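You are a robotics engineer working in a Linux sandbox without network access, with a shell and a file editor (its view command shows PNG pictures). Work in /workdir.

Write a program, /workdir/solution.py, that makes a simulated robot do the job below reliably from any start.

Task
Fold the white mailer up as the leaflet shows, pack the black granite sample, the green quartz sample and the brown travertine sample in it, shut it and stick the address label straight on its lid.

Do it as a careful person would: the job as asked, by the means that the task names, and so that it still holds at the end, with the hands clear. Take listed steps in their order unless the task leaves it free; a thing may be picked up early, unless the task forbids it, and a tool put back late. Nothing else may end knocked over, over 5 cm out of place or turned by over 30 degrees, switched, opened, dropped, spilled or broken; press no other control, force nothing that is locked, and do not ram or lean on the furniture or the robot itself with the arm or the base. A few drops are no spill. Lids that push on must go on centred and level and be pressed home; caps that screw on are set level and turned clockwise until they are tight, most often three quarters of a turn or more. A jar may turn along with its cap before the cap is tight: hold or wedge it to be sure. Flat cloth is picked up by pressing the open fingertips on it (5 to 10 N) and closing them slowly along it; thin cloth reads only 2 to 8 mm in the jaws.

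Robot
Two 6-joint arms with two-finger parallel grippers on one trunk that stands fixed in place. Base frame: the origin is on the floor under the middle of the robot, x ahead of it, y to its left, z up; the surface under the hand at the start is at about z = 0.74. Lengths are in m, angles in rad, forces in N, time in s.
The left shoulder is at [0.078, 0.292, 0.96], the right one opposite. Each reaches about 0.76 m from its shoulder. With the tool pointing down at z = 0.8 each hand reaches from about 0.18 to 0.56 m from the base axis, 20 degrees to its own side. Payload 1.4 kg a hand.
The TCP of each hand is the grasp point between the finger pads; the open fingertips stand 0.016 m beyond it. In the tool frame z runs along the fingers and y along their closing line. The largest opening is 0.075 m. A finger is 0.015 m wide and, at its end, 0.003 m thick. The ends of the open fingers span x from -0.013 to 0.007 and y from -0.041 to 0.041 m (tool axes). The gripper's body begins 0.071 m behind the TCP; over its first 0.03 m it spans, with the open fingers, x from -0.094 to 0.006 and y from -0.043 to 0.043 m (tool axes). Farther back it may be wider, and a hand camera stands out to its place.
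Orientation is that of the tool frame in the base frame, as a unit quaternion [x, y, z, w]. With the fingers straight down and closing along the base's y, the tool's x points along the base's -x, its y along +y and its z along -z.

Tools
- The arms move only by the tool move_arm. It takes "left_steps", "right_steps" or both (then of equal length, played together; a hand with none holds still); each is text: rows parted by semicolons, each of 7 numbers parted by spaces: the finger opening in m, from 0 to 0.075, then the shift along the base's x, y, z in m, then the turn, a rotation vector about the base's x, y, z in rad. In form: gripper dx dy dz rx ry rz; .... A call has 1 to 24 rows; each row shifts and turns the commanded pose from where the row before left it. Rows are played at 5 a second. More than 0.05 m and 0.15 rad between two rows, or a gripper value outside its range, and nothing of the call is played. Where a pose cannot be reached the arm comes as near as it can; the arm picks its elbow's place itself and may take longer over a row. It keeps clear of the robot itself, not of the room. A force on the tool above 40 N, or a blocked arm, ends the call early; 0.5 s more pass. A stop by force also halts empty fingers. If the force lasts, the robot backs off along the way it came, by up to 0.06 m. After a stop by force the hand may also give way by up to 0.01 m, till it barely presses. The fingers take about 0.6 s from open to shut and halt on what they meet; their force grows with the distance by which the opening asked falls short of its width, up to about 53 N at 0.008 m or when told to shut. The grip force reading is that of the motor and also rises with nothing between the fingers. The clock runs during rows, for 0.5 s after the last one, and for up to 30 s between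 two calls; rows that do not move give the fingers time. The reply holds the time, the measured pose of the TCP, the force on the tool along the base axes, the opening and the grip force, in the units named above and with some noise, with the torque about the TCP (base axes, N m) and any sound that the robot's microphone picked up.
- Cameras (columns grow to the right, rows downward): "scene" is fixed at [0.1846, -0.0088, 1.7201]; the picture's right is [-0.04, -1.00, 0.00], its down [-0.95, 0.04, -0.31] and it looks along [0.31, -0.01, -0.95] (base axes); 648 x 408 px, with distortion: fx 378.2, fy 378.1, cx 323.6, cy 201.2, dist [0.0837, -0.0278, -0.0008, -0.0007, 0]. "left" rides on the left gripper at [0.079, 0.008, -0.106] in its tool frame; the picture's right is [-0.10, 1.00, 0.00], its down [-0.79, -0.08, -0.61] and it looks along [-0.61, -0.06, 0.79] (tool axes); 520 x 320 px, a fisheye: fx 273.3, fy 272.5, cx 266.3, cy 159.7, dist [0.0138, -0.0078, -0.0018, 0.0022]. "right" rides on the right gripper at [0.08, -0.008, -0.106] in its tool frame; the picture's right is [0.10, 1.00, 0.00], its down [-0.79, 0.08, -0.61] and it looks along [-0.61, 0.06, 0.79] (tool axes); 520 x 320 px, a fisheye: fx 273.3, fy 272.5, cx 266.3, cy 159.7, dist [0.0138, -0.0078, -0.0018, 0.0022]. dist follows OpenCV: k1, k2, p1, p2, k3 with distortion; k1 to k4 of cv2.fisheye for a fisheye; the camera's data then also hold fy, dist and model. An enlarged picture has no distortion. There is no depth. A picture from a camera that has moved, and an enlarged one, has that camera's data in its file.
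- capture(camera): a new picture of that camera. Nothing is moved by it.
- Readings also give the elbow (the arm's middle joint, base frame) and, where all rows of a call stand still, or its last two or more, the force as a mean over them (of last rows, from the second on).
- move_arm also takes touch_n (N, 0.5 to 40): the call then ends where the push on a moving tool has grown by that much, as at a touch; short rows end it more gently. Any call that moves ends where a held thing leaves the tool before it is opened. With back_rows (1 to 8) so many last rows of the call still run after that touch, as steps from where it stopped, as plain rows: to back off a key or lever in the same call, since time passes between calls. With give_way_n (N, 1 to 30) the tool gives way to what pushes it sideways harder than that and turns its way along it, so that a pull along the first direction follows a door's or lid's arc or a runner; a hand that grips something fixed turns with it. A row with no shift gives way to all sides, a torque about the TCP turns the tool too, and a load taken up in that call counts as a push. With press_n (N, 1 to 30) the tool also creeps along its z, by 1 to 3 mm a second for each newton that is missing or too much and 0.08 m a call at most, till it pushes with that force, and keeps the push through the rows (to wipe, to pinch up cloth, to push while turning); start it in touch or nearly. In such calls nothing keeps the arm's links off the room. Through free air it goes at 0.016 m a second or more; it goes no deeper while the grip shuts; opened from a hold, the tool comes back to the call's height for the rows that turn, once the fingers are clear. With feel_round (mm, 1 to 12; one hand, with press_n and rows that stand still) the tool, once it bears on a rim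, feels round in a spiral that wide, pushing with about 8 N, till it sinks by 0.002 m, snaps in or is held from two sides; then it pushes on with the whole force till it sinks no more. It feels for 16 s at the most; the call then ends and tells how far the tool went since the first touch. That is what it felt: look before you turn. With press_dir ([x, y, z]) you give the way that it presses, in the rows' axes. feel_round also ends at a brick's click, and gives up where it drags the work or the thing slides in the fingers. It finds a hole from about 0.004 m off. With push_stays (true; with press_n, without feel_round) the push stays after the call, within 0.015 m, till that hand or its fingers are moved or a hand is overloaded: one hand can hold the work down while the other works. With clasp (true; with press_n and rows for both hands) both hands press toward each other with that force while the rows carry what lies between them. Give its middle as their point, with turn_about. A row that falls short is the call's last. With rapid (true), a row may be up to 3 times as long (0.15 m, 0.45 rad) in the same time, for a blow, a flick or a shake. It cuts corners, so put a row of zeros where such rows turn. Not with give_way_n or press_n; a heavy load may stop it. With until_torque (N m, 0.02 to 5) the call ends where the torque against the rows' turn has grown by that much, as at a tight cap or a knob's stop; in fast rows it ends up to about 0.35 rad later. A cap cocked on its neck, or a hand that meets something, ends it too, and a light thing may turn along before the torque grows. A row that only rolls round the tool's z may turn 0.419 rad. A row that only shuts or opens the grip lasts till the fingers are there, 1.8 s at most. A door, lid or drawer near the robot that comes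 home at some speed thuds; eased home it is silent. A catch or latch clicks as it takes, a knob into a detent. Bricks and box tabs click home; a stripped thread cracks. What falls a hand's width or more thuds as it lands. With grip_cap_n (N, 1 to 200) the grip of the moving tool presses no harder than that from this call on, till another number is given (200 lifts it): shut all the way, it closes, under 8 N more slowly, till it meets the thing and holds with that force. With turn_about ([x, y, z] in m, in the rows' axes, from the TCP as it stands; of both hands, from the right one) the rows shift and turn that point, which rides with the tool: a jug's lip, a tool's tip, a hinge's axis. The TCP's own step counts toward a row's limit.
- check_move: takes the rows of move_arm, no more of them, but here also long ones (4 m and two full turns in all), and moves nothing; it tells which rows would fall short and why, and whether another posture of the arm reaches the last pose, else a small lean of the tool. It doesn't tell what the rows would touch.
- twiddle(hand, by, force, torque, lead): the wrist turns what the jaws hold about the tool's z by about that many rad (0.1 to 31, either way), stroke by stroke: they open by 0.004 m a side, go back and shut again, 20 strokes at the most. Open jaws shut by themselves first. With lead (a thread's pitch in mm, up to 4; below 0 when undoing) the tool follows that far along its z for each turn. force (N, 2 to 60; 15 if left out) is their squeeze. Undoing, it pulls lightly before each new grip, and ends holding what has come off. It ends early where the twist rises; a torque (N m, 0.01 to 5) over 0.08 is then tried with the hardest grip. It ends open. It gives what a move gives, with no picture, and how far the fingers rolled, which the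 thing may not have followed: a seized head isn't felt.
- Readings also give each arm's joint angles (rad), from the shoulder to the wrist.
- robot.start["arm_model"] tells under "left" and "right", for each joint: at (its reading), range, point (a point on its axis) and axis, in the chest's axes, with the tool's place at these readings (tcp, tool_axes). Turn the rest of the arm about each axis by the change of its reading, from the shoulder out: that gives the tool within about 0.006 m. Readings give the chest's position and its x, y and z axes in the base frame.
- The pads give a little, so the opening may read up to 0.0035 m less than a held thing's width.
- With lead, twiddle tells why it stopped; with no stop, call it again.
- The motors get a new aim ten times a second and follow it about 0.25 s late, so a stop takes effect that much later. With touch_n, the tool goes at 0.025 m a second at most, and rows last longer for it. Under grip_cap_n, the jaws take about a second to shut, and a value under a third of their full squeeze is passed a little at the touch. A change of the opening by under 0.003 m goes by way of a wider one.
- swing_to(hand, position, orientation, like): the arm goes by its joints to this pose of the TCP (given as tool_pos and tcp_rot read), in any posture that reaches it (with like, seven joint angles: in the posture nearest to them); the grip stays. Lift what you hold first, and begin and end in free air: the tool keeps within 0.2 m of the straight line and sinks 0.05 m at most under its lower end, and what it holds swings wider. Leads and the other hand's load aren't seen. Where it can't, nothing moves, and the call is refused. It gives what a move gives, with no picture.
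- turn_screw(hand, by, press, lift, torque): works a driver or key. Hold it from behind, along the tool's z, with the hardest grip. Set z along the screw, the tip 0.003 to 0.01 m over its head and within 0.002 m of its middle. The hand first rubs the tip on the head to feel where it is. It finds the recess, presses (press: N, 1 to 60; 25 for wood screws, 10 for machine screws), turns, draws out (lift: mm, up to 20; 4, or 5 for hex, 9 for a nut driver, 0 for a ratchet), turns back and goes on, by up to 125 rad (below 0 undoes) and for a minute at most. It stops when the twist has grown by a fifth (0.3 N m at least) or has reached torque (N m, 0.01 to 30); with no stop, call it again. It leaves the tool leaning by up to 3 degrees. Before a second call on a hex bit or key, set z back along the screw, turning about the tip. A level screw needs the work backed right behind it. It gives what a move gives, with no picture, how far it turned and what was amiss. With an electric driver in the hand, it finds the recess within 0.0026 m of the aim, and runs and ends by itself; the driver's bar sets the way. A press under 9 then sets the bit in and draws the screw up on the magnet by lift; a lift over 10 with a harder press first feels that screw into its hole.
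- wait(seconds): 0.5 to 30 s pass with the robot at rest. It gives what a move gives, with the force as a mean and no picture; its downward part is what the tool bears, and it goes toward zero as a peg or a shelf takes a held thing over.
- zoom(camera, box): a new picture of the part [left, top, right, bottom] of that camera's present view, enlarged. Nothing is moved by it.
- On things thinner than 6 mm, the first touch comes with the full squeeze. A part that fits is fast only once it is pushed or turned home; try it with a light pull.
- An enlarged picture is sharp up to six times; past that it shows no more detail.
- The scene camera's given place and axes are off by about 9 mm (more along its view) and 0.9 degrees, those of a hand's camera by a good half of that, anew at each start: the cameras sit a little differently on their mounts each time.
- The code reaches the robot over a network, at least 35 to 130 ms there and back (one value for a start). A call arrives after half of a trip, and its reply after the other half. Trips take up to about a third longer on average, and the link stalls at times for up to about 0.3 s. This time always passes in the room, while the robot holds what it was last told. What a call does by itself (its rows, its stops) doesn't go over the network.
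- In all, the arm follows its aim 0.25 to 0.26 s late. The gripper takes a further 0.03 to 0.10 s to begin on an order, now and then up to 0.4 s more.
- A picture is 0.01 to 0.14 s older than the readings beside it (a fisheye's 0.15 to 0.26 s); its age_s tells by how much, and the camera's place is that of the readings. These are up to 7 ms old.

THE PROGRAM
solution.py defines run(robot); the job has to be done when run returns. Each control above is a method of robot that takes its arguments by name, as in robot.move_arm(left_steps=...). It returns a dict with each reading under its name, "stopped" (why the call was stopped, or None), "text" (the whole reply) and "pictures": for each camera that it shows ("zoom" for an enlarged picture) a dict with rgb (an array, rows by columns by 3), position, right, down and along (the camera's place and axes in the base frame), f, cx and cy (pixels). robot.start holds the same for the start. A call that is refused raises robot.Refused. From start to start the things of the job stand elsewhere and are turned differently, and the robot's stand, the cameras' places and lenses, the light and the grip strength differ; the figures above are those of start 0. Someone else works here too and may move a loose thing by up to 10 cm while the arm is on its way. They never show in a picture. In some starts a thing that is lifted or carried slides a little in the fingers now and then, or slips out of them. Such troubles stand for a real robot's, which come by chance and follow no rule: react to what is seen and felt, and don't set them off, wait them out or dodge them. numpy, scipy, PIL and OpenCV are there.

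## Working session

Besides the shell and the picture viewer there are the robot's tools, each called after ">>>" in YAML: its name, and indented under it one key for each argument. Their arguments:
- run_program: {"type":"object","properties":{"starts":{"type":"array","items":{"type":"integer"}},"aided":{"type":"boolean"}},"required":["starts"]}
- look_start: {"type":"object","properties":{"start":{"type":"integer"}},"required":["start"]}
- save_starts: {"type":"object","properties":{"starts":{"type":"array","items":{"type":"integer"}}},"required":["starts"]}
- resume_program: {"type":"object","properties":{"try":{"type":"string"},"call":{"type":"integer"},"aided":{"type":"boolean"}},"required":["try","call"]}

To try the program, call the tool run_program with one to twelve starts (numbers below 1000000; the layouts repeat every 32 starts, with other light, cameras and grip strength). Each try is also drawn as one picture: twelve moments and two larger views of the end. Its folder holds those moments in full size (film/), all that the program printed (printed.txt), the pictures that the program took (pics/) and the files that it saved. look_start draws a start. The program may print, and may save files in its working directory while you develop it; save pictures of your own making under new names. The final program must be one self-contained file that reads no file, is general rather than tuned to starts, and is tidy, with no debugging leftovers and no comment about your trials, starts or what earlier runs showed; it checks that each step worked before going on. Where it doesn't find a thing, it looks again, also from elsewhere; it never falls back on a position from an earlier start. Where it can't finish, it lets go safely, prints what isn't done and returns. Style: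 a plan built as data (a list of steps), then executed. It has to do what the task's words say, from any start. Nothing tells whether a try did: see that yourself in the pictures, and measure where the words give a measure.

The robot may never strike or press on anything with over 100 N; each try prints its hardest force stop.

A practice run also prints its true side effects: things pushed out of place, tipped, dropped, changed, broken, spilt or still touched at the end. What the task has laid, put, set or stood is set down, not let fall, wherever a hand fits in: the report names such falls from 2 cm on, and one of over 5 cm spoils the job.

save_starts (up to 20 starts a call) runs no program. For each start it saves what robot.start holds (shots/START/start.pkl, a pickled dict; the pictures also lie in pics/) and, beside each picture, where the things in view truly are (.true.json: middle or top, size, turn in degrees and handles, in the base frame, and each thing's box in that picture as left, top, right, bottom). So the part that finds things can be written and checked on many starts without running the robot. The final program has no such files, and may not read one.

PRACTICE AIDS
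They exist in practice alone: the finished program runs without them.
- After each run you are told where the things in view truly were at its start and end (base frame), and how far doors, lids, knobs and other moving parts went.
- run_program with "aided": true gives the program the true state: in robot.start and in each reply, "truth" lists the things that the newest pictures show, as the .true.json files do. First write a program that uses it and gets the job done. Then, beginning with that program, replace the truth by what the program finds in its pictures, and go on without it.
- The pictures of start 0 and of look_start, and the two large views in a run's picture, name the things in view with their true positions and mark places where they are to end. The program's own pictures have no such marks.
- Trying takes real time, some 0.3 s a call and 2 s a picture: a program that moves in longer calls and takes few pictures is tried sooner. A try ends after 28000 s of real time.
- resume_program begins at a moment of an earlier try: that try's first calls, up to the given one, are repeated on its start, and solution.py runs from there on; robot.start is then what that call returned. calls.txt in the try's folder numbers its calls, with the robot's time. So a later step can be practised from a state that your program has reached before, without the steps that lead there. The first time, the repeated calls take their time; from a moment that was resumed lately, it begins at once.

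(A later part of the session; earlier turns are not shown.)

```bash
cd /workdir; cat src/i_fold.py
```

```text
# ---------------------------------------------------------------- folding the walls

DRAG, UPRIGHT = 11, 86.5
PUSHED = np.array([(u, 0, 0) for u in np.arange(-220, 221, 40)] + [(0, v, 0) for v in np.arange(-100, 281, 38)]
                  + [(u, v, 0) for u in (-100, -50, 50, 100) for v in (-90, 90, 180)]) + UP * CARD / 2


def bear_down(job, hand, T, force):
    """Sets a fingertip down at a pose from above, and presses."""
    job.arms.go(hand, up(12, T))
    job.arms.settle({hand: up(12, T)})
    require(job.arms.touch(hand, 30), "the %s hand does not find the mailer" % hand)
    job.arms.press(hand, force)


def slide_once(job, goal):
    """Draws the flat blank toward a pose under a fingertip of each hand."""
    arms, room = job.arms, Room(raised(job.things()), floor=0)
    tips = moved(np.array([blend(job.box.pose, goal, share) for share in np.linspace(0, 1, 5)]), PUSHED)
    poses, ease = {}, {}
    for hand in SIDE:
        poses[hand] = np.tile(lying(0, 0, -90) @ sided(hand, tool((0, 0, 0), 20, -18, 20)), tips.shape[:2] + (1, 1))
        poses[hand][..., :3, 3] = tips
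        free = room.clearance(balls_at(hand, joints_for(hand, poses[hand])[0], 0)).min(-1)
        ease[hand] = np.min([arms.spare(hand, poses[hand]), free, job.table.room(tips) - 10], (0, 1))
    between_hands = (tips[:, :, None, 1] - tips[:, None, :, 1]).min(0)
    score = np.minimum(np.minimum(ease[L][:, None], ease[R]), np.minimum(12, (between_hands - 90) / 6)) + np.minimum(between_hands, 260) / 100
    if score.max() < 4:
        return False
    paths = {hand: poses[hand][:, i] for hand, i in zip(SIDE, np.unravel_index(score.argmax(), score.shape))}
    before = job.box.pose
    for hand in SIDE:
        job.travel(hand, up(50, paths[hand][0]), 0)
    job.look(L, R, creep=0)
    if apart(before, job.box.pose) < 12:
        for hand in SIDE:
            bear_down(job, hand, paths[hand][0], DRAG - 5)
        for _ in range(4):
            steps = [blend(job.box.pose, goal, share) @ inverse(job.box.pose) for share in (0.25, 0.5, 0.75, 1)]
            tips = {hand: arms.pose(hand)[:3, 3] for hand in SIDE}
            outward = max(unit(apply(steps[-1], tip) - tip)[:2] @ unit((tip - SHOULDER[hand])[:2]) for hand, tip in tips.items()) > 0.3
            try:
                arms.move({hand: [shift(apply(step, tip) - tip) @ arms.aim[hand] for step in steps] for hand, tip in tips.items()},
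                          step=5 if outward else 10, press_n=DRAG - 5 * outward, press_dir=[0, 0, -1], push_stays=True)
            except Trouble:
                break
            finally:
                job.eyes.expect_pose(blend(job.box.pose, goal, 0.7), 8 + apart(job.box.pose, goal) / 4, 5)
            job.look(creep=0)
            if apart(job.box.pose, goal) < 10:
                break
        eased = {hand: shift((arms.pose(hand) - arms.aim[hand])[:3, 3] * (1, 1, 0)) @ arms.aim[hand] for hand in SIDE}
        arms.move({hand: [up(20, eased[hand]), up(80, eased[hand])] for hand in SIDE})
        job.look(L, R, creep=0)
    return True


def slide_blank(job):
    """Brings the flat blank to where a hand can get under its side."""
    for goal in job.slide:
        for _ in range(3):
            if apart(job.box.pose, goal) > (18 if goal is job.slide[-1] else 30):
                most = min(1, 50 / (1e-6 + abs(between(job.box.pose, goal)[5])))
                require(any(slide_once(job, blend(job.box.pose, goal, most * share)) for share in (1, 0.6, 0.3)), "the blank cannot be slid")


def hold_base(job, hand, others):
    """Bears down on the base with a fingertip, clear of the given poses of the other hand."""
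    if job.holder == (hand, "base"):
        return
    job.release()
    holds = job.on(hand, BASE_HOLDS)
    balls = balls_at(hand, joints_for(hand, holds)[0], 0)
    taken = balls_at(OTHER[hand], joints_for(OTHER[hand], job.on(OTHER[hand], others))[0], SCOOP_GAP)
    free = np.min([Room(raised(job.things()), other, floor=0).clearance(balls).min(1) for other in taken], 0)
    spare = np.minimum(job.arms.spare(hand, holds), job.arms.spare(hand, up(100, holds)))
    best = BASE_HOLDS[np.argmax(np.minimum(spare, free) + (spare + free) / 20)]
    if Room(NOTHING, job.arms.balls(OTHER[hand]), floor=0).clearance(balls_at(hand, joints_for(hand, job.on(hand, up(70, best)))[0], 0)).min() < 40:
        job.travel(OTHER[hand], job.on(OTHER[hand], scoop(-14, 110)))
    job.approach(hand, up(70, best), 0)
    bear_down(job, hand, job.on(hand, best), 18)
    job.holder = (hand, "base")


def get_under(job, hand, then):
    """Works a finger under the end of a flat side chain, and goes on through some more poses."""
    arms = job.arms
    for lower in (0, 2, -2, 4):
        job.approach(hand, scoop(-14, 60), SCOOP_GAP)
        beside = job.on(hand, scoop(-14, 0))
        arms.go(hand, up(12, beside))
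        arms.settle({hand: up(12, beside)})
        level = (arms.pose(hand) - beside)[2, 3] if arms.touch(hand, 18, 6) else lower
        arms.go(hand, *up(level, job.on(hand, SCOOP_UP)), step=6)
        arms.go(hand, *up(level, job.on(hand, SCOOP_UNDER[:2])), step=14)
        if SIDE[hand] * job.box.pose[:3, 0] @ (arms.pose(hand) - arms.aim[hand])[:3, 3] > 4:
            return arms.go(hand, *up(level, job.on(hand, SCOOP_UNDER[2:] + then)), step=14)
    raise Trouble("the %s hand does not get under the card" % hand)


def take_up(job):
    """Grips the blank by a side chain and lifts it."""
    arms, hand = job.arms, job.carrier
    hold_base(job, OTHER[hand], SCOOP_UP + SCOOP_UNDER)
    get_under(job, hand, SCOOP_GRIP)
    arms.go(hand, job.on(hand, chain_grip()), gap=25, step=10)
    arms.grip(hand, 1, 5, "the side of the blank")
    job.rest(OTHER[hand])
    arms.carrying, job.put_down = hand, lambda: (job.rest(OTHER[hand]), set_down(job))
    arms.lift(hand, 290, step=20)


def carry(job, T):
    """Takes the hanging blank through the air by the arm's joints, high enough for its far end."""
    hand = job.carrier
    way = arm_at(hand, np.linspace(*joints_for(hand, np.array([job.arms.aim[hand], T]))[0], 7)[1:])[0]
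    lowest = [hanging(job.box, hand, pose).points()[:, 2].min() for pose in way]
    job.arms.go(hand, *[within_reach(hand, up(max(0, TABLE + 40 - low), pose)) for pose, low in zip(way, lowest)], step=16)


def fold_front(job):
    """Folds the front wall in the air: one hand turns the wall and the other the blank."""
    arms, hand, other = job.arms, job.carrier, OTHER[job.carrier]

    def stage(share):
        grip = job.places["twist"] @ carried(hand, twist(share))
        box = hanging(job.box.bent({"front": max(135 * share, job.box.angles["front"])}), hand, grip)
        return box, {hand: grip, other: placed(box, other, front_grip(facing(box, other)))}

    def through(shares):
        arms.move({one: [stage(share)[1][one] for share in shares] for one in SIDE}, step=20)

    box, poses = stage(job.box.angles["front"] / 135)
    carry(job, poses[hand])
    arms.settle({hand: poses[hand]})
    arms.travel(other, behind(70, poses[other]), np.vstack([box.points(), job.table.points()]), WIDE)
    box = job.eyes.look_aloft([hanging(job.box, hand, arms.pose(hand), give) for give in (1, 1.3, 1.6, 2)], other)
    T = placed(box, other, front_grip(facing(box, other)))
    arms.settle({other: behind(70, T)})
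    arms.go(other, T)
    arms.grip(other, 1, 5, "the front wall")
    arms.go(other, poses[other], step=15)
    through(np.linspace(max(0, job.box.angles["front"] / 135), 1, 11)[1:])
    arms.wait(10)
    through((0.9, 0.8, 0.7, 0.63))
    arms.carrying = None
    arms.jaws(other, 40)
    arms.back_off(other, 70)
    arms.carrying = hand
    job.eyes.expect({"front": STANDING["front"]}, or_as_before=True)
    arms.travel(other, REST[other], np.vstack([hanging(job.box, hand, arms.pose(hand)).points(), job.table.points()]))


def fold_back(job):
    """Folds the back wall against the table by tipping the base over it."""
    arms, hand = job.arms, job.carrier
    there, back = (job.places["topple"] @ carried(hand, poses) for poses in (TOPPLE, RIGHTING))
    carry(job, there[0])
    arms.settle({hand: there[0]})
    arms.go(hand, *there[1:], step=20)
    arms.wait(15)
    arms.go(hand, *back, step=20)
    job.eyes.expect({"back": STANDING["back"]}, or_as_before=True)


def set_down(job):
    """Lays the blank where its sides are to be folded, or back where it lay if it is still flat."""
    arms, hand = job.arms, job.carrier
    place = job.places["sides" if job.box.angles["back"] > 45 else "start"]
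    T = placed(Mailer(place), hand, chain_grip())
    carry(job, within_reach(hand, up(250, T)))
    arms.go(hand, *[within_reach(hand, up(height, T)) for height in (250, 170, 90, 10)], step=18)
    arms.settle({hand: T})
    arms.carrying = None
    arms.go(hand, *[shift(place[:3, 0] * SIDE[hand] * out) @ T for out in (4, 8, 55)], gap=44, step=8)
    arms.go(hand, within_reach(hand, up(90, arms.aim[hand])))
    job.eyes.expect({hand + " " + name: 0 for name in CHAIN}, 3)
    job.eyes.expect_pose(place, 12, 5)
    job.look(hand)


def fold_ends(job):
    """Folds the front and the back wall up."""
    take_up(job)
    if job.box.angles["front"] < 60:
        fold_front(job)
    if job.box.angles["back"] < 45:
        fold_back(job)
    set_down(job)
    require(job.box.angles["front"] > 60 and job.box.angles["back"] > 45, "a wall has not stayed up")


def fold_ear(job, hand, end):
    """Pushes an ear in, well past square, so that it stays there."""
    arms, ear = job.arms, "%s %s ear" % (hand, end)
    if job.box.angles[ear] > 62:
        return
    hold_base(job, OTHER[hand], [ear_push(job.seen_by(hand), wall, angle) for wall in EAR_LEANS for angle in (75, 145)] + [chain_push(100)])
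    now = max(job.box.angles[ear], 0)
    job.approach(hand, up(30, behind(70, ear_push(job.seen_by(hand), end, now, 28))), 0)
    box = job.seen_by(hand)
    start = job.on(hand, ear_push(box, end, now, 28))
    arms.go(hand, up(8, start))
    arms.settle({hand: start})
    job.bending = {ear: 80}
    arms.go(hand, *job.on(hand, [ear_push(box, end, angle) for angle in np.linspace(now, 145, 8)]), step=12)
    arms.wait(7)
    arms.go(hand, *job.on(hand, [ear_push(box, end, angle) for angle in (115, 90, 65, 50)]), step=15)
    arms.go(hand, job.on(hand, up(30, behind(70, ear_push(box, end, 45, 12)))))
    job.eyes.expect({end: job.box.angles[end]}, 5)
    job.check_bend(hand)
    require(job.box.angles[ear] > 62, "the %s has not stayed in" % ear)


def hold_side(job, hand):
    """Grips a finished side and bears down on it."""
    if job.holder == (hand, "side"):
        return
    job.release()
    job.approach(hand, behind(75, SIDE_SEAT), 26)
    job.arms.go(hand, job.on(hand, SIDE_SEAT), step=15)
    job.arms.jaws(hand, 11)
    job.arms.touch(hand, 30)
    job.arms.press(hand, 16)
    job.arms.grip(hand, 5, 12, "the side")
    job.holder = (hand, "side")


def spread_ears(job, hand):
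    """Pushes both ears of the second side in again, once the first side keeps their walls upright."""
    arms, ears = job.arms, ["%s %s ear" % (hand, end) for end in EAR_LEANS]
    if job.box.angles[hand + " outer"] > 25:
        return
    hold_side(job, OTHER[hand])
    job.approach(hand, up(60, ears_spread(50)[0]), 28)
    for angles, pause in (((50, 70, 90, 105, 120, 135, 150, 160), 6), ((150, 135, 120, 105, 90, 70), 0.5)):
        poses, gaps = zip(*map(ears_spread, angles))
        arms.go(hand, *job.on(hand, poses), gap=gaps, step=8)
        arms.wait(pause)
    arms.lift(hand, 70)
    job.eyes.expect(dict.fromkeys(ears, 90), 6)


def raise_side(job, hand):
    """Lifts a side chain and creases it at the base."""
    arms, outer = job.arms, hand + " outer"
    if job.box.angles[outer] > 25:
        return
    if OTHER[hand] in job.locked:
        hold_side(job, OTHER[hand])
    else:
        hold_base(job, OTHER[hand], SCOOP_UNDER + [chain_push(100)])
    get_under(job, hand, [scoop(35, 35, 50, 0, 0, 6)])
    job.bending = {outer: 46}
    arms.go(hand, *job.on(hand, [chain_push(angle) for angle in (30, 45, 60, 75, 90 if job.locked else 100)]), step=15)
    arms.wait(4)
    arms.go(hand, *job.on(hand, [chain_push(angle) for angle in (80, 60, 40)]), step=15)
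    arms.back_off(hand, 60)
    job.check_bend(hand)
    require(job.box.angles[outer] > 25, "the %s side has not stayed up" % hand)


def lean_on_ear(job, hand):
    """Straddles both ears of a side and bears on the front one with the palm, so that the front wall goes with the hand."""
    arms = job.arms
    job.release()
    job.approach(hand, brace(job.box.angles["front"], 86, 75), 36)
    front = job.box.angles["front"]
    arms.go(hand, job.on(hand, brace(front, 86, 15)), step=15)
    arms.settle({hand: job.on(hand, brace(front, 86, 13))})
    job.holder = (hand, "loose")
    require(arms.touch(hand, 35), "the %s hand does not find the front ear" % hand)
    arms.press(hand, 10, job.box.pose[:3, :3] @ (-3 * SIDE[hand], max(0, 74 - front), 0))
    job.eyes.expect({"front": 84, hand + " front ear": 88}, 5)


def brace_walls(job, hand):
    """Sets the front and the back wall nearly upright and holds them so by this hand's two ears."""
    arms, other = job.arms, OTHER[hand]

    def off(end):
        return UPRIGHT - job.box.angles[end]

    lean_on_ear(job, hand)
    for _ in range(3):
        job.approach(other, up(60, ear_grip(job.box.angles["back"], 84)), 32)
        told, lag = job.box.angles["back"], 2.5
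        arms.go(other, job.on(other, ear_grip(told, (job.box.angles[other + " back ear"] + 90) / 2)), step=12)
        arms.go(other, *[job.on(other, ear_grip(told))] * 4, gap=0, grip_cap_n=200)
        require(1 < arms.opening(other) < 5, "the %s hand has missed the back ear" % other)
        for _ in range(5):
            if abs(off("front")) > 1.3:
                arms.press(hand, 10, job.box.pose[:3, 1] * off("front") * 1.1)
            if abs(off("back")) > 1.3:
                angles = np.linspace(told, min(told + off("back") + lag, 100), 4)[1:]
                arms.go(other, *job.on(other, [ear_grip(angle) for angle in angles]), step=6)
                told, lag = angles[-1], 0
            job.eyes.expect({**dict.fromkeys(ENDS, UPRIGHT), other + " back ear": 90, other + " front ear": 87}, 3)
            job.look(slide=3)
            if max(abs(off(end)) for end in ENDS) < 1.8:
                break
        arms.jaws(hand, 0)
        arms.jaws(other, 22)
        arms.go(other, behind(30, arms.aim[other]), up(60, behind(50, arms.aim[other])))
        job.eyes.expect({hand + " back ear": 90, other + " back ear": 86}, 3)
        job.look(other, slide=3)
        if max(abs(off(end)) for end in ENDS) < 3.5:
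            return
        arms.go(hand, *[arms.aim[hand]] * 3, gap=36)
        arms.press(hand, 10)
        job.eyes.expect({"back": 66}, 6, or_as_before=True)
    raise Trouble("the walls do not stay upright")


def rolled(job, hand):
    return min(job.box.angles[hand + " outer"], job.box.angles[hand + " inner"]) > 80


def roll_side(job, hand):
    """Rolls a side chain over the ears and curls it down inside them."""
    arms = job.arms
    if job.locked:
        hold_side(job, OTHER[hand])
    else:
        brace_walls(job, OTHER[hand])
    job.approach(hand, behind(70, ROLL_OUTSIDE), WIDE)
    arms.go(hand, job.on(hand, ROLL_OUTSIDE))
    arms.settle({hand: job.on(hand, ROLL_OUTSIDE)})
    job.bending = {hand + " outer": 65, hand + " top": 55, hand + " inner": 60}
    arms.go(hand, *job.on(hand, ROLL_OVER), step=12)
    for T, gap in zip(job.on(hand, ROLL_DOWN), CURL_GAPS):
        arms.go(hand, T, gap=gap, step=8, grip_cap_n=25)


def lock_side(job, hand):
    """Squeezes a rolled side flat, so that its tabs are over their slots, then eases the grip and bears down till they click."""
    arms = job.arms
    if rolled(job, hand):
        job.approach(hand, behind(75, SIDE_SEAT), 30)
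    else:
        roll_side(job, hand)
    arms.heard = ""
    arms.go(hand, job.on(hand, shift(-5, 0, 0) @ SIDE_SEAT), step=10)
    arms.go(hand, *[job.on(hand, SIDE_SEAT)] * 2, gap=14, grip_cap_n=200)
    for first, ease in ((True, 7), (False, 4), (False, 12), (False, 7)):
        arms.grip(hand, 5, 12, "the side")
        job.bending = {}
        job.eyes.expect({hand + " outer": 90, hand + " top": 70, hand + " inner": 109, **{hand + " %s ear" % end: 90 for end in ENDS}}, 2)
        arms.jaws(hand, 0, grip_cap_n=ease)
        if first:
            arms.touch(hand, 30, 10)
        arms.press(hand, 18)
        if "click" in arms.heard:
            break
        arms.jaws(hand, 16)
    else:
        raise Trouble("the %s side has not clicked home" % hand)
    job.eyes.fix({hand + " outer": 90, hand + " top": 88, hand + " inner": 92, **{hand + " %s ear" % end: 90 for end in ENDS}})
    job.eyes.loose.update(dict.fromkeys(ENDS, 0.4))
    job.locked.append(hand)
    arms.grip(hand, 5, 12, "the side")
    job.release()
    job.holder = (hand, "side")
```

```bash
cd /workdir; cat src/j_lid.py src/y_plan.py; cat dev/h.py; cat dev/build.sh; cat dev/dry.py
```

```text
# ---------------------------------------------------------------- the lid and the label

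def move_box(job, goal):
    """Slides the folded box to a pose by one of its sides."""
    arms = job.arms
    for _ in range(3):
        if apart(job.box.pose, goal) < 14:
            return
        ends = np.array([job.box.pose, goal])
        hand = max(SIDE, key=lambda one: arms.spare(one, ends @ sided(one, SIDE_GRIP)).min() - 20 * SIDE[one] * np.sign(goal[1, 3]))
        job.rest(OTHER[hand])
        job.approach(hand, behind(65, SIDE_GRIP), 26)
        arms.go(hand, job.on(hand, SIDE_GRIP), step=15)
        arms.settle({hand: job.on(hand, SIDE_GRIP)})
        arms.grip(hand, 5, 12, "the side")
        arms.follow({hand: [goal @ sided(hand, SIDE_GRIP)]}, slack=10, step=12)
        arms.jaws(hand, 26)
        arms.back_off(hand, 65)
        job.eyes.expect_pose(goal, 6, 3)
        job.look(hand)


def place_box(job):
    """Brings the box to where both hands can work its lid."""
    job.release()
    job.look()
    if job.box.angles["lid"] > 15:
        return
    job.tucker = max(SIDE, key=lambda hand: shutting(hand).best(job, shutting_place(hand)[None], apart(job.box.pose, shutting_place(hand)) / 50)[1])
    move_box(job, shutting_place(job.tucker))


def crease_flap(job):
    """Bends the tuck flap once, so that it folds at its crease later."""
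    arms, hand = job.arms, job.tucker
    if job.box.angles["flap"] > 20:
        return
    job.rest(OTHER[hand])
    job.approach(hand, behind(60, flap_grip(job.seen_by(hand), 0)), 30)
    box = job.seen_by(hand)
    arms.go(hand, job.on(hand, flap_grip(box, 0)))
    arms.grip(hand, 1, 5, "the flap")
    job.bending = {"flap": 32}
    arms.go(hand, *up(-2, job.on(hand, [flap_grip(box, angle) for angle in (10, 20, 30, 40, 50, 58, 66)])), step=12)
    arms.wait(4)
    arms.go(hand, *job.on(hand, [flap_grip(box, angle) for angle in (55, 45, 35)]), step=12)
    arms.jaws(hand, 30)
    arms.back_off(hand, 60)
    job.check_bend(hand)
    require(job.box.angles["flap"] > 15, "the flap has not taken its crease")


def start_wings(job):
    """Folds both wings in and tips the lid till they are within the sides."""
    arms, slants = job.arms, dict(zip((job.tucker, OTHER[job.tucker]), WING_SLANTS))
    if job.box.angles["lid"] > 35:
        return

    def grip(hand, wing, lid):
        return wing_grip(job.seen_by(hand), wing, lid, slants[hand])

    def now(hand):
        return grip(hand, job.box.angles[hand + " wing"], job.box.angles["lid"])

    for hand in slants:
        job.approach(hand, behind(65, now(hand)), 30, without=["flap"] * int(job.box.angles["flap"] > 45))
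    arms.move({hand: [job.on(hand, now(hand))] for hand in SIDE}, step=12)
    arms.move({hand: [arms.aim[hand]] * 3 for hand in SIDE}, dict.fromkeys(SIDE, 0), grip_cap_n=200)
    require(all(1 < arms.opening(hand) < 5 for hand in SIDE), "a hand has missed its wing")
    lid = job.box.angles["lid"]
    job.bending = {"lid": 25, "left wing": 70, "right wing": 70}
    arms.move({hand: up(-4, job.on(hand, [grip(hand, wing, lid) for wing in np.linspace(job.box.angles[hand + " wing"], 94, 7)[1:]]))
               for hand in SIDE}, step=12)
    arms.move({hand: up(-4, job.on(hand, [grip(hand, 94, angle) for angle in np.linspace(lid, 40, 6)[1:]])) for hand in SIDE}, step=12)
    arms.wait(3)
    job.eyes.expect({"lid": 39, "left wing": 90, "right wing": 90}, 3)
    job.look(slide=10, tilt=1.5, least=0.3)


def at_lid(job, angle, behind=6):
    return job.on(OTHER[job.tucker], lid_push(job.seen_by(OTHER[job.tucker]), angle, behind))


def steady_lid(job):
    """Lets the wings go one by one, with a fingertip behind the lid before the second."""
    arms, hand, other = job.arms, job.tucker, OTHER[job.tucker]
    arms.jaws(other, 20)
    arms.back_off(other, 45)
    job.approach(other, lid_push(job.seen_by(other), job.box.angles["lid"], 24), 0, tilt=1.5, least=0.3)
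    job.holder = (other, "loose")
    arms.follow({other: [at_lid(job, job.box.angles["lid"])]}, slack=6)
    arms.jaws(hand, 20)
    arms.back_off(hand, 42)


def fold_flap(job):
    """Folds the flap well past square, so that it stays bent."""
    arms, hand, other = job.arms, job.tucker, OTHER[job.tucker]
    if job.box.angles["flap"] > 58:
        return
    job.approach(hand, up(22, flap_fold(job.seen_by(hand), job.box.angles["lid"], job.box.angles["flap"])), 0, tilt=1)
    lid = job.box.angles["lid"]
    for flaps, pause in (((50, 66, 80, 94, 106, 118), 3), ((104, 90, 76, 60), 0.5)):
        lids = np.maximum(lid, np.interp(flaps, (50, 106), (39, 42)))
        arms.follow({hand: job.on(hand, [flap_fold(job.seen_by(hand), *angles) for angles in zip(lids, flaps)]),
                     other: [at_lid(job, angle) for angle in lids]}, slack=35, step=6)
        arms.wait(pause)
    arms.go(hand, up(15, behind(20, arms.aim[hand])))
    job.eyes.expect({"lid": max(lid, 41)}, 3)
    job.bending = {"flap": 68}
    job.check_bend(hand)
    require(job.box.angles["flap"] > 50, "the flap has not stayed bent")


def tuck_flap(job):
    """One fingertip closes the lid while the other holds the flap back, till it is in behind the front wall."""
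    arms, hand, other = job.arms, job.tucker, OTHER[job.tucker]

    def through(lids, flaps, behind=3):
        pushes = [flap_push(job.seen_by(hand), *angles, behind) for angles in zip(lids, flaps)]
        return arms.follow({hand: job.on(hand, pushes), other: [at_lid(job, angle) for angle in lids]}, slack=32, step=6)

    if job.box.angles["lid"] > 60:
        return
    job.approach(hand, flap_push(job.seen_by(hand), job.box.angles["lid"], job.box.angles["flap"], 28), 0)
    lid = max(job.box.angles["lid"], 42)
    job.bending = {"flap": 72, "lid": 45}
    require(through([lid] * 4, np.linspace(job.box.angles["flap"], 116, 4)) < 8, "the flap does not give way")
    require(through(np.linspace(lid, 66, 6)[1:], np.linspace(116, 112, 5)) < 9, "the lid does not close")
    job.bending = {"flap": 98, "lid": 66}
    arms.follow({hand: [behind(distance, arms.pose(hand)) for distance in (20, 40)]}, slack=32)
    job.eyes.expect(job.bending, 5)


def press_lid(job):
    """Pushes the lid home."""
    arms, hand = job.arms, OTHER[job.tucker]
    job.bending = {"lid": 92}
    arms.follow({hand: [at_lid(job, angle) for angle in (72, 78, 85) if angle > job.box.angles["lid"] or angle == 85]}, slack=12, step=6)
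    arms.touch(hand, 25, 9)
    arms.press(hand, 14)
    arms.wait(8)
    arms.lift(hand, 60, step=6)
    job.holder = (None, None)
    job.eyes.expect({"flap": 88}, 3)
    job.rest(job.tucker)
    job.check_bend(hand, slide=10)
    require(job.box.angles["back"] + job.box.angles["lid"] > 174, "the lid has not stayed shut")


def stick_label(job):
    """Peels the label off its feeder, lays it straight on the lid and dabs it down."""
    arms, hand, other = job.arms, R, L

    def on_lid():
        return job.box.pose @ shift(LABEL_ASIDE, 0, 74)

    def ease(way):
        poses = np.array([behind(45, job.table.label @ label_pinch(0, 15, *way)), job.table.label @ label_pinch(0, 15, *way),
                          job.table.label @ label_pinch(80, 15, *way), on_lid() @ label_pinch(55, 22, *way), on_lid() @ label_pinch(10, 22, *way)])
        room = Room(job.things(without=["label"]), floor=TABLE - 5)
        return min(arms.spare(hand, poses).min(), room.clearance(balls_at(hand, joints_for(hand, poses)[0], 20))[:, FINGERS:].min(), 10) - abs(way[1]) / 10

    job.rest(L, R)
    job.look()
    require(job.table.see_label(), "the label is not in sight")
    way = max(((flip, slant) for flip in (1, -1) for slant in (0, -15, 15, -30, 30, -45, 45)), key=ease)
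    label = job.table.label
    job.travel(hand, behind(45, label @ label_pinch(0, 15, *way)), 30)
    arms.settle({hand: behind(45, label @ label_pinch(0, 15, *way))})
    arms.follow({hand: [label @ label_pinch(0, 15, *way)]}, slack=8)
    arms.jaws(hand, 10)
    arms.jaws(hand, 0, grip_cap_n=200)
    arms.go(hand, *[label @ label_pinch(height, 15, *way, along) for along, height in ((-27, 7), (-26, 15), (-24, 25), (-20, 45), (-20, 80))], step=6)
    job.travel(hand, on_lid() @ label_pinch(70, 22, *way, -31), without=["label"], bulk=25)
    require(not job.table.label_waits(), "the label has stayed on its feeder")
    job.look()
    arms.settle({hand: on_lid() @ label_pinch(55, 22, *way, -31)})
    arms.follow({hand: [on_lid() @ label_pinch(height, 22, *way, -30) for height in (38, 28, 18, 9)]}, slack=6)
    dabs = [on_lid() @ sided(other, tool((0, v, 0), 25, 0, 90)) for v in (24, 8, -8, -22)]
    job.travel(other, up(30, dabs[0]), 30)
    bear_down(job, other, dabs[0], 8)
    arms.jaws(hand, 10)
    arms.go(hand, shift(-35 * unit(arms.aim[hand][:3, 2] * (1, 1, 0))) @ arms.aim[hand], step=3)
    arms.go(hand, up(45, behind(12, arms.aim[hand])))
    job.rest(hand)
    for T in dabs[1:]:
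        arms.lift(other, 12)
        bear_down(job, other, T, 8)
    arms.lift(other, 60)
    job.rest(L, R)


# ---------------------------------------------------------------- the plan

# Each step: what it does, how often it is tried, and its actions with their arguments.
PLAN = [
    ("find the things on the table", 3, [(survey,)]),
    ("align the left hand", 2, [(align, L)]),
    ("align the right hand", 2, [(align, R)]),
    ("fold the front and the back wall up", 6, [(survey,), (choose_places,), (clear_stones,), (slide_blank,), (fold_ends,)]),
    ("fold the ears in", 4, [(fold_ear, hand, end) for hand in (L, R) for end in ("front", "back")]),
    ("fold the right side over its ears", 4, [(raise_side, R), (lock_side, R)]),
    ("fold the left side over its ears", 4, [(spread_ears, L), (raise_side, L), (lock_side, L)]),
    *[("pack the " + name, 4, [(pack_stone, name)]) for name in STONES],
    ("shut the lid", 4, [(place_box,), (crease_flap,), (start_wings,), (steady_lid,), (fold_flap,), (tuck_flap,), (press_lid,)]),
    ("stick the label on", 3, [(stick_label,)]),
]


def attempt(job, what, tries, actions):
    """Runs a step, and after any trouble lets go, looks again and starts it over."""
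    for _ in range(tries):
        try:
            for action, *arguments in actions:
                action(job, *arguments)
            return True
        except (Trouble, job.arms.robot.Refused) as trouble:
            print("Trouble with the step '%s': %s" % (what, trouble))
            recover(job)
    return False


def run(robot):
    job = Job(robot)
    for number, step in enumerate(PLAN):
        if not attempt(job, *step):
            print("Not done: " + "; ".join(what for what, _, _ in PLAN[number:]))
            return
    print("The mailer is folded, packed, shut and labelled.")
import sys; sys.path.insert(0,'/workdir/dev')
from n import *
import n as N, os, traceback
class Counted:
    def __init__(s,r): s.r=r; s.n=0; s.start=r.start; s.Refused=r.Refused; s.T=Truth(); s.M=None; s.t=r.start.get('time_s',0)
    def __getattr__(s,name):
        f=getattr(s.r,name)
        def call(**k):
            s.n+=1; out=f(**k); s.t=out.get('time_s',s.t)
            if out.get('truth'):
                try: s.M=s.T(out)
                except Exception: pass
            return out
        return call
G={}
def log(*x): print('[%d %.0fs]'%(G['r'].n,G['r'].t),*x)
T0=time.time()
def angs(M,seen=None): return ' '.join('%s=%.0f%s'%(sh(k),v,'' if seen is None or k in seen else '?') for k,v in M.angles.items() if abs(v)>1.5)
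def truth(tag=''):
    r=G['r']
    if r.M is not None: log('  T',tag,f1(r.M.pose[:3,3]),f1(euler(r.M.pose)),angs(r.M,r.T.seen))
def hand(h,tag=''):
    a=G['job'].arms; P=a.pose(h); log('  ',tag,h[0].upper(),f1(P[:3,3]),'d',f1(between(a.aim[h],P)),'F',f1(a.force(h)),'g%.1f'%a.opening(h))
_look=Eyes.look
def look(s,*hands,**k):
    t0=time.process_time(); pre=dict(box=s.box,errors=s.errors.copy(),doubt=s.doubt.astype(np.float32),changed=dict(s.changed),mount=s.mount,hands=hands,k=k,balls={h:s.arms.balls(h) for h in SIDE},n0=G['r'].n)
    ok=_look(s,*hands,**k); r=G['r']; B=s.box
    if r.M is not None and B.angles['front']>20: pickle.dump({**pre,'n':r.n,'M':r.M,'seen':r.T.seen,'got':B},open('looks.pkl','ab'))
    if r.M is not None:
        bad=' '.join('%s:%+.0f%s'%(sh(c),B.angles[c]-r.M.angles[c],'' if c in r.T.seen else '?') for c in CREASES if abs(B.angles[c]-r.M.angles[c])>(1.5 if c in ENDS else 4.5))
        log('look',''.join(h[0] for h in hands),'%.2f'%s.support,'' if ok else 'FAILED',f1([*r.M.pose[:2,3],yaw_of(r.M.pose)]),angs(r.M),'| err',f1(between(r.M.pose,B.pose)[[0,1,5]]),bad,'%.1fs'%(time.process_time()-t0))
    else: log('look',''.join(h[0] for h in hands),'%.2f'%s.support,'' if ok else 'FAILED',f1([*B.pose[:2,3],yaw_of(B.pose)]),angs(B))
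    return ok
Eyes.look=look
_la=Eyes.look_aloft
def la(s,g,h):
    B=_la(s,g,h); M=G['r'].M
    if M is not None: p=lambda b:b.point('front',-50*SIDE[h]*-1,-96); log('aloft %.2f'%s.support,'model err',f1(p(g[0])-p(M)),'seen err',f1(p(B)-p(M)),f1(between(M.pose,B.pose)[3:]))
    return B
Eyes.look_aloft=la
_see=Table.see_stone
def see(s,name,cam):
    ok=_see(s,name,cam); t=G['r'].T.things.get(name); P=s.stones[name]
    log('stone',name[:5],cam,ok,f1(P[:2,3]),'' if t is None else 'err'+f1([*(P[:2,3]-1000*np.array(t['centre'][:2])),wrap(yaw_of(P)-t['yaw'],180)])); return ok
Table.see_stone=see
_cp=N.choose_places
def choose_places(job):
    _cp(job); t=job.table; log('table',f1(t.low),f1(t.high),'leaflet',int(t.leaflet[:,0].min()),'carrier',job.carrier,'stuck',job.stuck,'slide',len(job.slide),*['%s%s'%(n,f1([*p[:2,3],yaw_of(p)])) for n,p in job.places.items()],*['%s>%s%d%s'%(m[0][:2],m[1][0][0],m[1][1],f1(m[2][:2,3])) for m in job.moves])
PLAN[3][2][1]=(choose_places,)
def trace():
    _move=Arms.move
    def move(s,paths,*x,**k):
        try: return _move(s,paths,*x,**k)
        finally:
            if 'heard' in s.reply['text']: log('   ',re.search('heard.*',s.reply['text'])[0][:60])
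            if G.get('trace'):
                for h in paths: hand(h)
                truth()
    Arms.move=move
trace()
def save(job,r,i):
    job.arms.wait(0.5); keep=(job.arms.robot,job.eyes.robot,job.eyes.pictures); job.put_down=None; job.arms.robot=job.eyes.robot=None; job.eyes.pictures=[]
    rep=job.arms.reply; key=[rep['time_s'],*rep['left_tool_pos'],*rep['right_tool_pos']]
    pickle.dump(dict(job=job,n=r.n,i=i,T=r.T,M=r.M),open('ck_%03d.pkl'%i,'wb')); open('keys.txt','a').write(json.dumps([i,r.n,key])+'\n')
    job.arms.robot,job.eyes.robot,job.eyes.pictures=keep
def load(r):
    s=r.start; key=np.array([s['time_s'],*s['left_tool_pos'],*s['right_tool_pos']]); best=(1e9,)
    for f in glob.glob('/workdir/runs/*/keys.txt'):
        for l in open(f):
            i,n,k=json.loads(l); d=np.abs((np.array(k)-key)*[.01,1,1,1,1,1,1]).sum()
            if d<best[0]: best=(d,os.path.dirname(f)+'/ck_%03d.pkl'%i)
    print('resume',best); c=pickle.load(open(best[1],'rb')); job=c['job']; job.arms.robot=job.eyes.robot=r; job.arms.reply=s; r.n=c['n']; r.T=c['T']; r.M=c['M']
    return job,c['i']
def runner(plan,upto=None,tries=9,traced=range(3,99)):
    def run(robot):
        sys.stdout=open('log.txt','w',buffering=1); r=Counted(robot); G['r']=r; first=0
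        if r.t>0.2: job,first=load(r)
        else:
            job=Job(r)
            if 'truth' in r.start: r.M=r.T(r.start)
        G['job']=job; k=0
        for a,v in (('stuck',[]),('moves',[])): job.__dict__.setdefault(a,v)
        for i,(what,n,actions) in list(enumerate(plan))[:upto]:
            G['trace']=i in traced; n=min(n,tries)
            for t in range(n):
                try:
                    for j,(action,*args) in enumerate(actions):
                        if t==0 and i*10+j<first: continue
                        if i>2 and t==0 and i*10+j>first and action.__name__ not in ('choose_places','clear_stones','slide_blank'): save(job,r,i*10+j); log('ck',i*10+j)
                        log('==',i*10+j,action.__name__,*args,'cpu%.0f wall%.0f'%(time.process_time(),time.time()-T0)); action(job,*args)
                    break
                except Exception as e:
                    log('TROUBLE',str(e)[:110],*[ '%s:%d'%(f.name,f.lineno) for f in traceback.extract_tb(e.__traceback__)[1:]]); hand(L); hand(R); truth()
                    for l in job.arms.reply['text'].split('\n'):
                        if 'reach' in l: print(l[:300])
                    r.capture(camera='scene')
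                    if not isinstance(e,(Trouble,r.Refused)) or t==n-1: return
                    recover(job)
        log('DONE'); truth()
        for n,t in r.T.things.items():
            if ('sample' in n or n=='address label') and 'goal' not in n and r.M is not None: log(n,f1(apply(inverse(r.M.pose),1000*np.array(t['centre']))),wrap(t['yaw']-yaw_of(r.M.pose),90))
    return run
#!/bin/bash
cat /workdir/src/[a-y]_*.py > /workdir/${1:-solution.py}
from lays import *
import n as N, traceback, inspect
PROF=np.array([[0,-6,2.5],[10,-17,5],[20,-27,7],[35,-42,13],[50,-62,21],[58,-88,25],[70,-94,28]],float)
def _fp():
    out=[]
    for d in np.arange(0,70.1,3.5):
        xb=np.interp(d,PROF[:,0],PROF[:,1]); t=np.interp(d,PROF[:,0],PROF[:,2])
        for x in np.linspace(xb,6,max(2,int((6-xb)/6)+1)): out+=[[x,0,-d],[x,t,-d]]
    return np.array(out)
def _bx(x,y,z,step=8):
    P=np.stack(np.meshgrid(*[np.linspace(*r,max(2,int((r[1]-r[0])/step)+1)) for r in (x,y,z)]),-1).reshape(-1,3)
    return P[np.any([np.isclose(P[:,i],r[0])|np.isclose(P[:,i],r[1]) for i,r in enumerate((x,y,z))],0)]
FP=_fp(); BODY=np.vstack([_bx((-94,6),(-43,43),(-117,-87)),_bx((-14,80),(-13,13),(-140,-130)),_bx((72,100),(-21,21),(-144,-118))])
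def hpts(g): f=FP+[0,g/2,0]; return np.vstack([f,f*[1,-1,1],BODY])
def card_clear(box,P,skip=()):
    best=(99,'',0)
    for n,p in PANELS.items():
        if n in skip: continue
        Q=apply(inverse(box.panel(n)),P); c=np.array(p[3],float); s=np.roll(c,-1,0)-c; nr=np.c_[s[:,1],-s[:,0]]/np.linalg.norm(s,axis=1)[:,None]
        d=np.hypot(np.maximum((Q[:,:2]@nr.T-(c*nr).sum(1)).max(1),0),np.maximum(np.abs(Q[:,2])-1.5,0)); i=d.argmin()
        if d[i]<best[0]: best=(d[i],sh(n),i)
    return best
def path_clear(box,poses,g,skip=(),n=8):
    H=hpts(g); best=(99,'',[0])
    for A,B in zip(poses,poses[1:] if len(poses)>1 else poses):
        for t in np.linspace(0,1,n):
            d,w,i=card_clear(box,apply(blend(A,B,t),H),skip)
            if d<best[0]: best=(d,w,H[i])
    return best
class Fake:
    Refused=RuntimeError
    def __init__(s,job): s.job=job; s.T={h:REST[h]@shift(0,0,-TIP) for h in SIDE}; s.g={h:75. for h in SIDE}; s.t=0; s.rec=[]; s.n=0
    def rep(s,stop=None):
        d={'stopped':stop,'text':'click','time_s':s.t}
        for h in SIDE: d.update({h+'_tool_pos':s.T[h][:3,3]/1000,h+'_tcp_rot':Rotation.from_matrix(s.T[h][:3,:3]).as_quat(),h+'_opening':max(s.g[h],2.2)/1000,h+'_wrist_force':[0,0,0]})
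        return d
    def wait(s,seconds): s.t+=seconds; return s.rep()
    def move_arm(s,**k):
        rows={h:np.array([[float(x) for x in r.split()] for r in k[h+'_steps'].split(';')]) for h in SIDE if h+'_steps' in k}; job=s.job; s.n+=1
        fr=[f for f in inspect.stack(0) if '/src/' in f.filename and not f.filename.endswith(('b_arms.py','f_job.py'))]
        via='travel' if any(f.function=='travel' for f in inspect.stack(0)) else ''
        where='%s:%d'%(fr[0].function,fr[0].lineno) if fr else 'x'; n=len(next(iter(rows.values()))); s.t+=n*.2+.6
        if 'touch_n' in k:
            for h in rows: rows[h]=rows[h][:1].copy(); rows[h][0,1:4]=unit(rows[h][0,1:4])*(.007 if 'side' in where else .022 if 'pick' in where else .012)
            n=1
        res={h:dict(spare=99,card=(99,''),thing=99,arm=99,chest=99) for h in rows}; tree=cKDTree(job.table.points())
        for i in range(n):
            for h in rows:
                r=rows[h][i]; assert np.linalg.norm(r[1:4])<=.05 and np.linalg.norm(r[4:])<=.15 and 0<=r[0]<=.075,(where,r)
                s.g[h]=r[0]*1000; s.T[h]=nudge(np.r_[r[1:4]*1000,np.degrees(r[4:])],s.T[h][:3,3])@s.T[h]
            B={h:balls_at(h,joints_for(h,s.T[h]@shift(0,0,TIP))[0],s.g[h]) for h in SIDE}
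            for h in rows:
                T=s.T[h]@shift(0,0,TIP); R_=res[h]; P=apply(T,hpts(s.g[h]))
                R_['spare']=min(R_['spare'],joints_for(h,T)[1]); R_['card']=min(R_['card'],card_clear(job.box,P)[:2]) if s.card and not job.arms.carrying else R_['card']
                R_['thing']=min(R_['thing'],tree.query(P[::3])[0].min(),(tree.query(B[h][-14:])[0]-RADII[-14:]).min()); R_['chest']=min(R_['chest'],np.maximum(P[:,0]-CHEST_X,P[:,2]-CHEST_Z).min())
                R_['arm']=min(R_['arm'],(np.linalg.norm(B[L][:,None]-B[R],axis=-1)-RADII-RADII[:,None]).min())
        for h in rows: s.rec.append((s.step,where+via[:1],h,res[h]))
        return s.rep('touch' if 'touch_n' in k else None)
def _look(s,*h,**k): s.box=s.box.at(lying(*s.box.pose[:2,3],yaw_of(s.box.pose))); s.changed={}; s.support=1; return True
Eyes.look=_look; Table.see_stone=lambda *a:True; Table.see_label=lambda *a:True; Table.label_waits=lambda *a:False; Table.find_stones=lambda *a:True
Eyes.look_aloft=lambda s,g,h:g[0]; _sp=Arms.go
def _go(s,h,*p,**k):
    if k.get('touch_n')==12: k.pop('touch_n')
    return _sp(s,h,*p,**k)
Arms.go=_go
Arms.grip=lambda s,h,*a: s.jaws(h,0)
for _n in PATCH if 'PATCH' in globals() else ['get_under']:
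    exec(compile('\n'*(inspect.getsourcelines(getattr(N,_n))[1]-1)+inspect.getsource(getattr(N,_n)).replace('] > 4:','] > -4:'),'/workdir/src/i_fold.py','exec'),N.__dict__)
def dry(k,card=True,upto=None):
    job=layout(k); r=Fake(job); r.card=card; job.arms.robot=job.eyes.robot=r; bad=None
    for i,(f,*a) in [(i*10+j,x) for i,p in enumerate(PLAN) for j,x in enumerate(p[2])][4:upto]:
        r.step=i
        try: f(job,*a)
        except Exception as e: bad=(i,repr(e),['%s:%d'%(f.name,f.lineno) for f in traceback.extract_tb(e.__traceback__)[1:]]); break
    return job,r,bad
if __name__=='__main__':
    card=sys.argv[1]=='c'
    for k in map(int,sys.argv[2:]):
        t0=time.time(); job,r,bad=dry(k,card); print('==',k,job.carrier[0],job.tucker[0],'calls',r.n,'t %.0f'%r.t,'cpu %.0f'%(time.time()-t0),bad or '')
        agg={}
        for st,w,h,x in r.rec:
            fl=[('%s%.0f'%(n,x[n])) for n,lim in (('spare',3),('thing',6),('arm',12),('chest',0)) if x[n]<lim and not (n=='thing' and ('stone' in w or 'label' in w))]+(['%s%.0f'%x['card'][::-1]] if x['card'][0]<5 else [])
            if fl: agg.setdefault(st,{})[w.replace('_','')+h[0].upper()]=','.join(fl)
        for st in agg: print('  ',st,*['%s=%s'%x for x in agg[st].items()])
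```

```bash
cd /workdir/dev; cat lays.py; cat pl.py; cat n.py | head -60; timeout 300 python3 dry.py n 7
```

```text
import sys; sys.path.insert(0,'/workdir/dev')
from n import *
class Shots:
    def __init__(s,k): s.start=pickle.load(open(f'/workdir/shots/{k}/start.pkl','rb'))
    def capture(s,camera): return s.start
    def zoom(s,camera,box): return {'pictures':{'zoom':s.start['pictures']['scene']}}
def layout(k):
    r=Shots(k); job=Job(r); e=job.eyes; T={t['name']:t for t in json.load(open(f'/workdir/shots/{k}/pics/000_scene.true.json'))['things']}
    for h in SIDE:
        f=f'/workdir/shots/{k}/pics/000_{h}.true.json'; T={**{t['name']:t for t in json.load(open(f))['things']},**T}
    P=lambda n,z=TABLE: lying(*(1000*np.array(T[n]['centre'][:2])),T[n]['yaw'],z)
    try: d=pickle.load(open(f'/tmp/lay{k}.pkl','rb'))
    except Exception:
        e.search(np.arange(0,360,5)); e.learn([e.take(around=e.box.points())]); G=P('white mailer',741.5)@inverse(e.box.pose); t=Table(e)
        d=dict(low=t.low+G[:2,3]*0+(P('white mailer')-e.box.pose)[:2,3],high=t.high+(P('white mailer')-e.box.pose)[:2,3],leaflet=apply(G,t.leaflet),wood=t.wood); pickle.dump(d,open(f'/tmp/lay{k}.pkl','wb'))
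    t=Table.__new__(Table); t.__dict__.update(d); t.eyes=e; t.stones={n:P(n) for n in STONES}; t.label=P('address label',800); t.feeder=t.label@shift(0,36,-60)
    e.box=Mailer(P('white mailer',741.5)); job.table=t
    for h in SIDE:
        X=REST[h]@shift(0,0,-TIP); job.arms.reply[h+'_tool_pos']=X[:3,3]/1000; job.arms.reply[h+'_tcp_rot']=Rotation.from_matrix(X[:3,:3]).as_quat()
    job.arms.unload(L,R)
    return job
from lays import *
import n as N
_bp=N.best_places; S=[]
def bp(job):
    o=_bp(job); S.append(o); return o
N.best_places=bp
for k in map(int,sys.argv[1:]):
    job=layout(k); t=job.table; t0=time.time(); S.clear()
    choose_places(job); o=[o for o in S if o[3] is job.places][0]; fin={**t.stones,**{m[0]:m[3] for m in job.moves}}
    print(k,'ease %.0f'%o[0],job.carrier[0],len(S),len(job.slide),*['%s%s'%(n[:2],f1([*p[:2,3],yaw_of(p)])) for n,p in job.places.items() if n!='twist'],*['%s>%s%d%s'%(m[0][:2],m[1][0][0],m[1][1],f1(m[2][:2,3])) for m in job.moves],'free',f1([over_stones(*o[4],p[None,:2,3])[0] for p in fin.values()]),'%.0fs'%(time.time()-t0),flush=True)
import sys,glob,pickle,json,time
for _f in sorted(glob.glob('/workdir/src/[a-y]_*.py')): exec(compile(open(_f).read(),_f,'exec'))
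np.set_printoptions(precision=1,suppress=True,linewidth=200)
_s=open('/workdir/dev/aid.py').read(); _s=_s[_s.index('NAMES='):].replace('def posed','def _posed')
exec(_s)
BOXED_={'front':85,'back':88,'right front ear':90,'right back ear':90,'left front ear':90,'left back ear':90,'right outer':90,'right top':88,'right inner':92,'left outer':90,'left top':93,'left inner':86}
def down(x,y,z): return frame((x,y,z),-UP,EY)
== 7 r l calls 385 t 765 cpu 31 
   104 foldflap:107L=arm10 foldflap:107R=arm10
```

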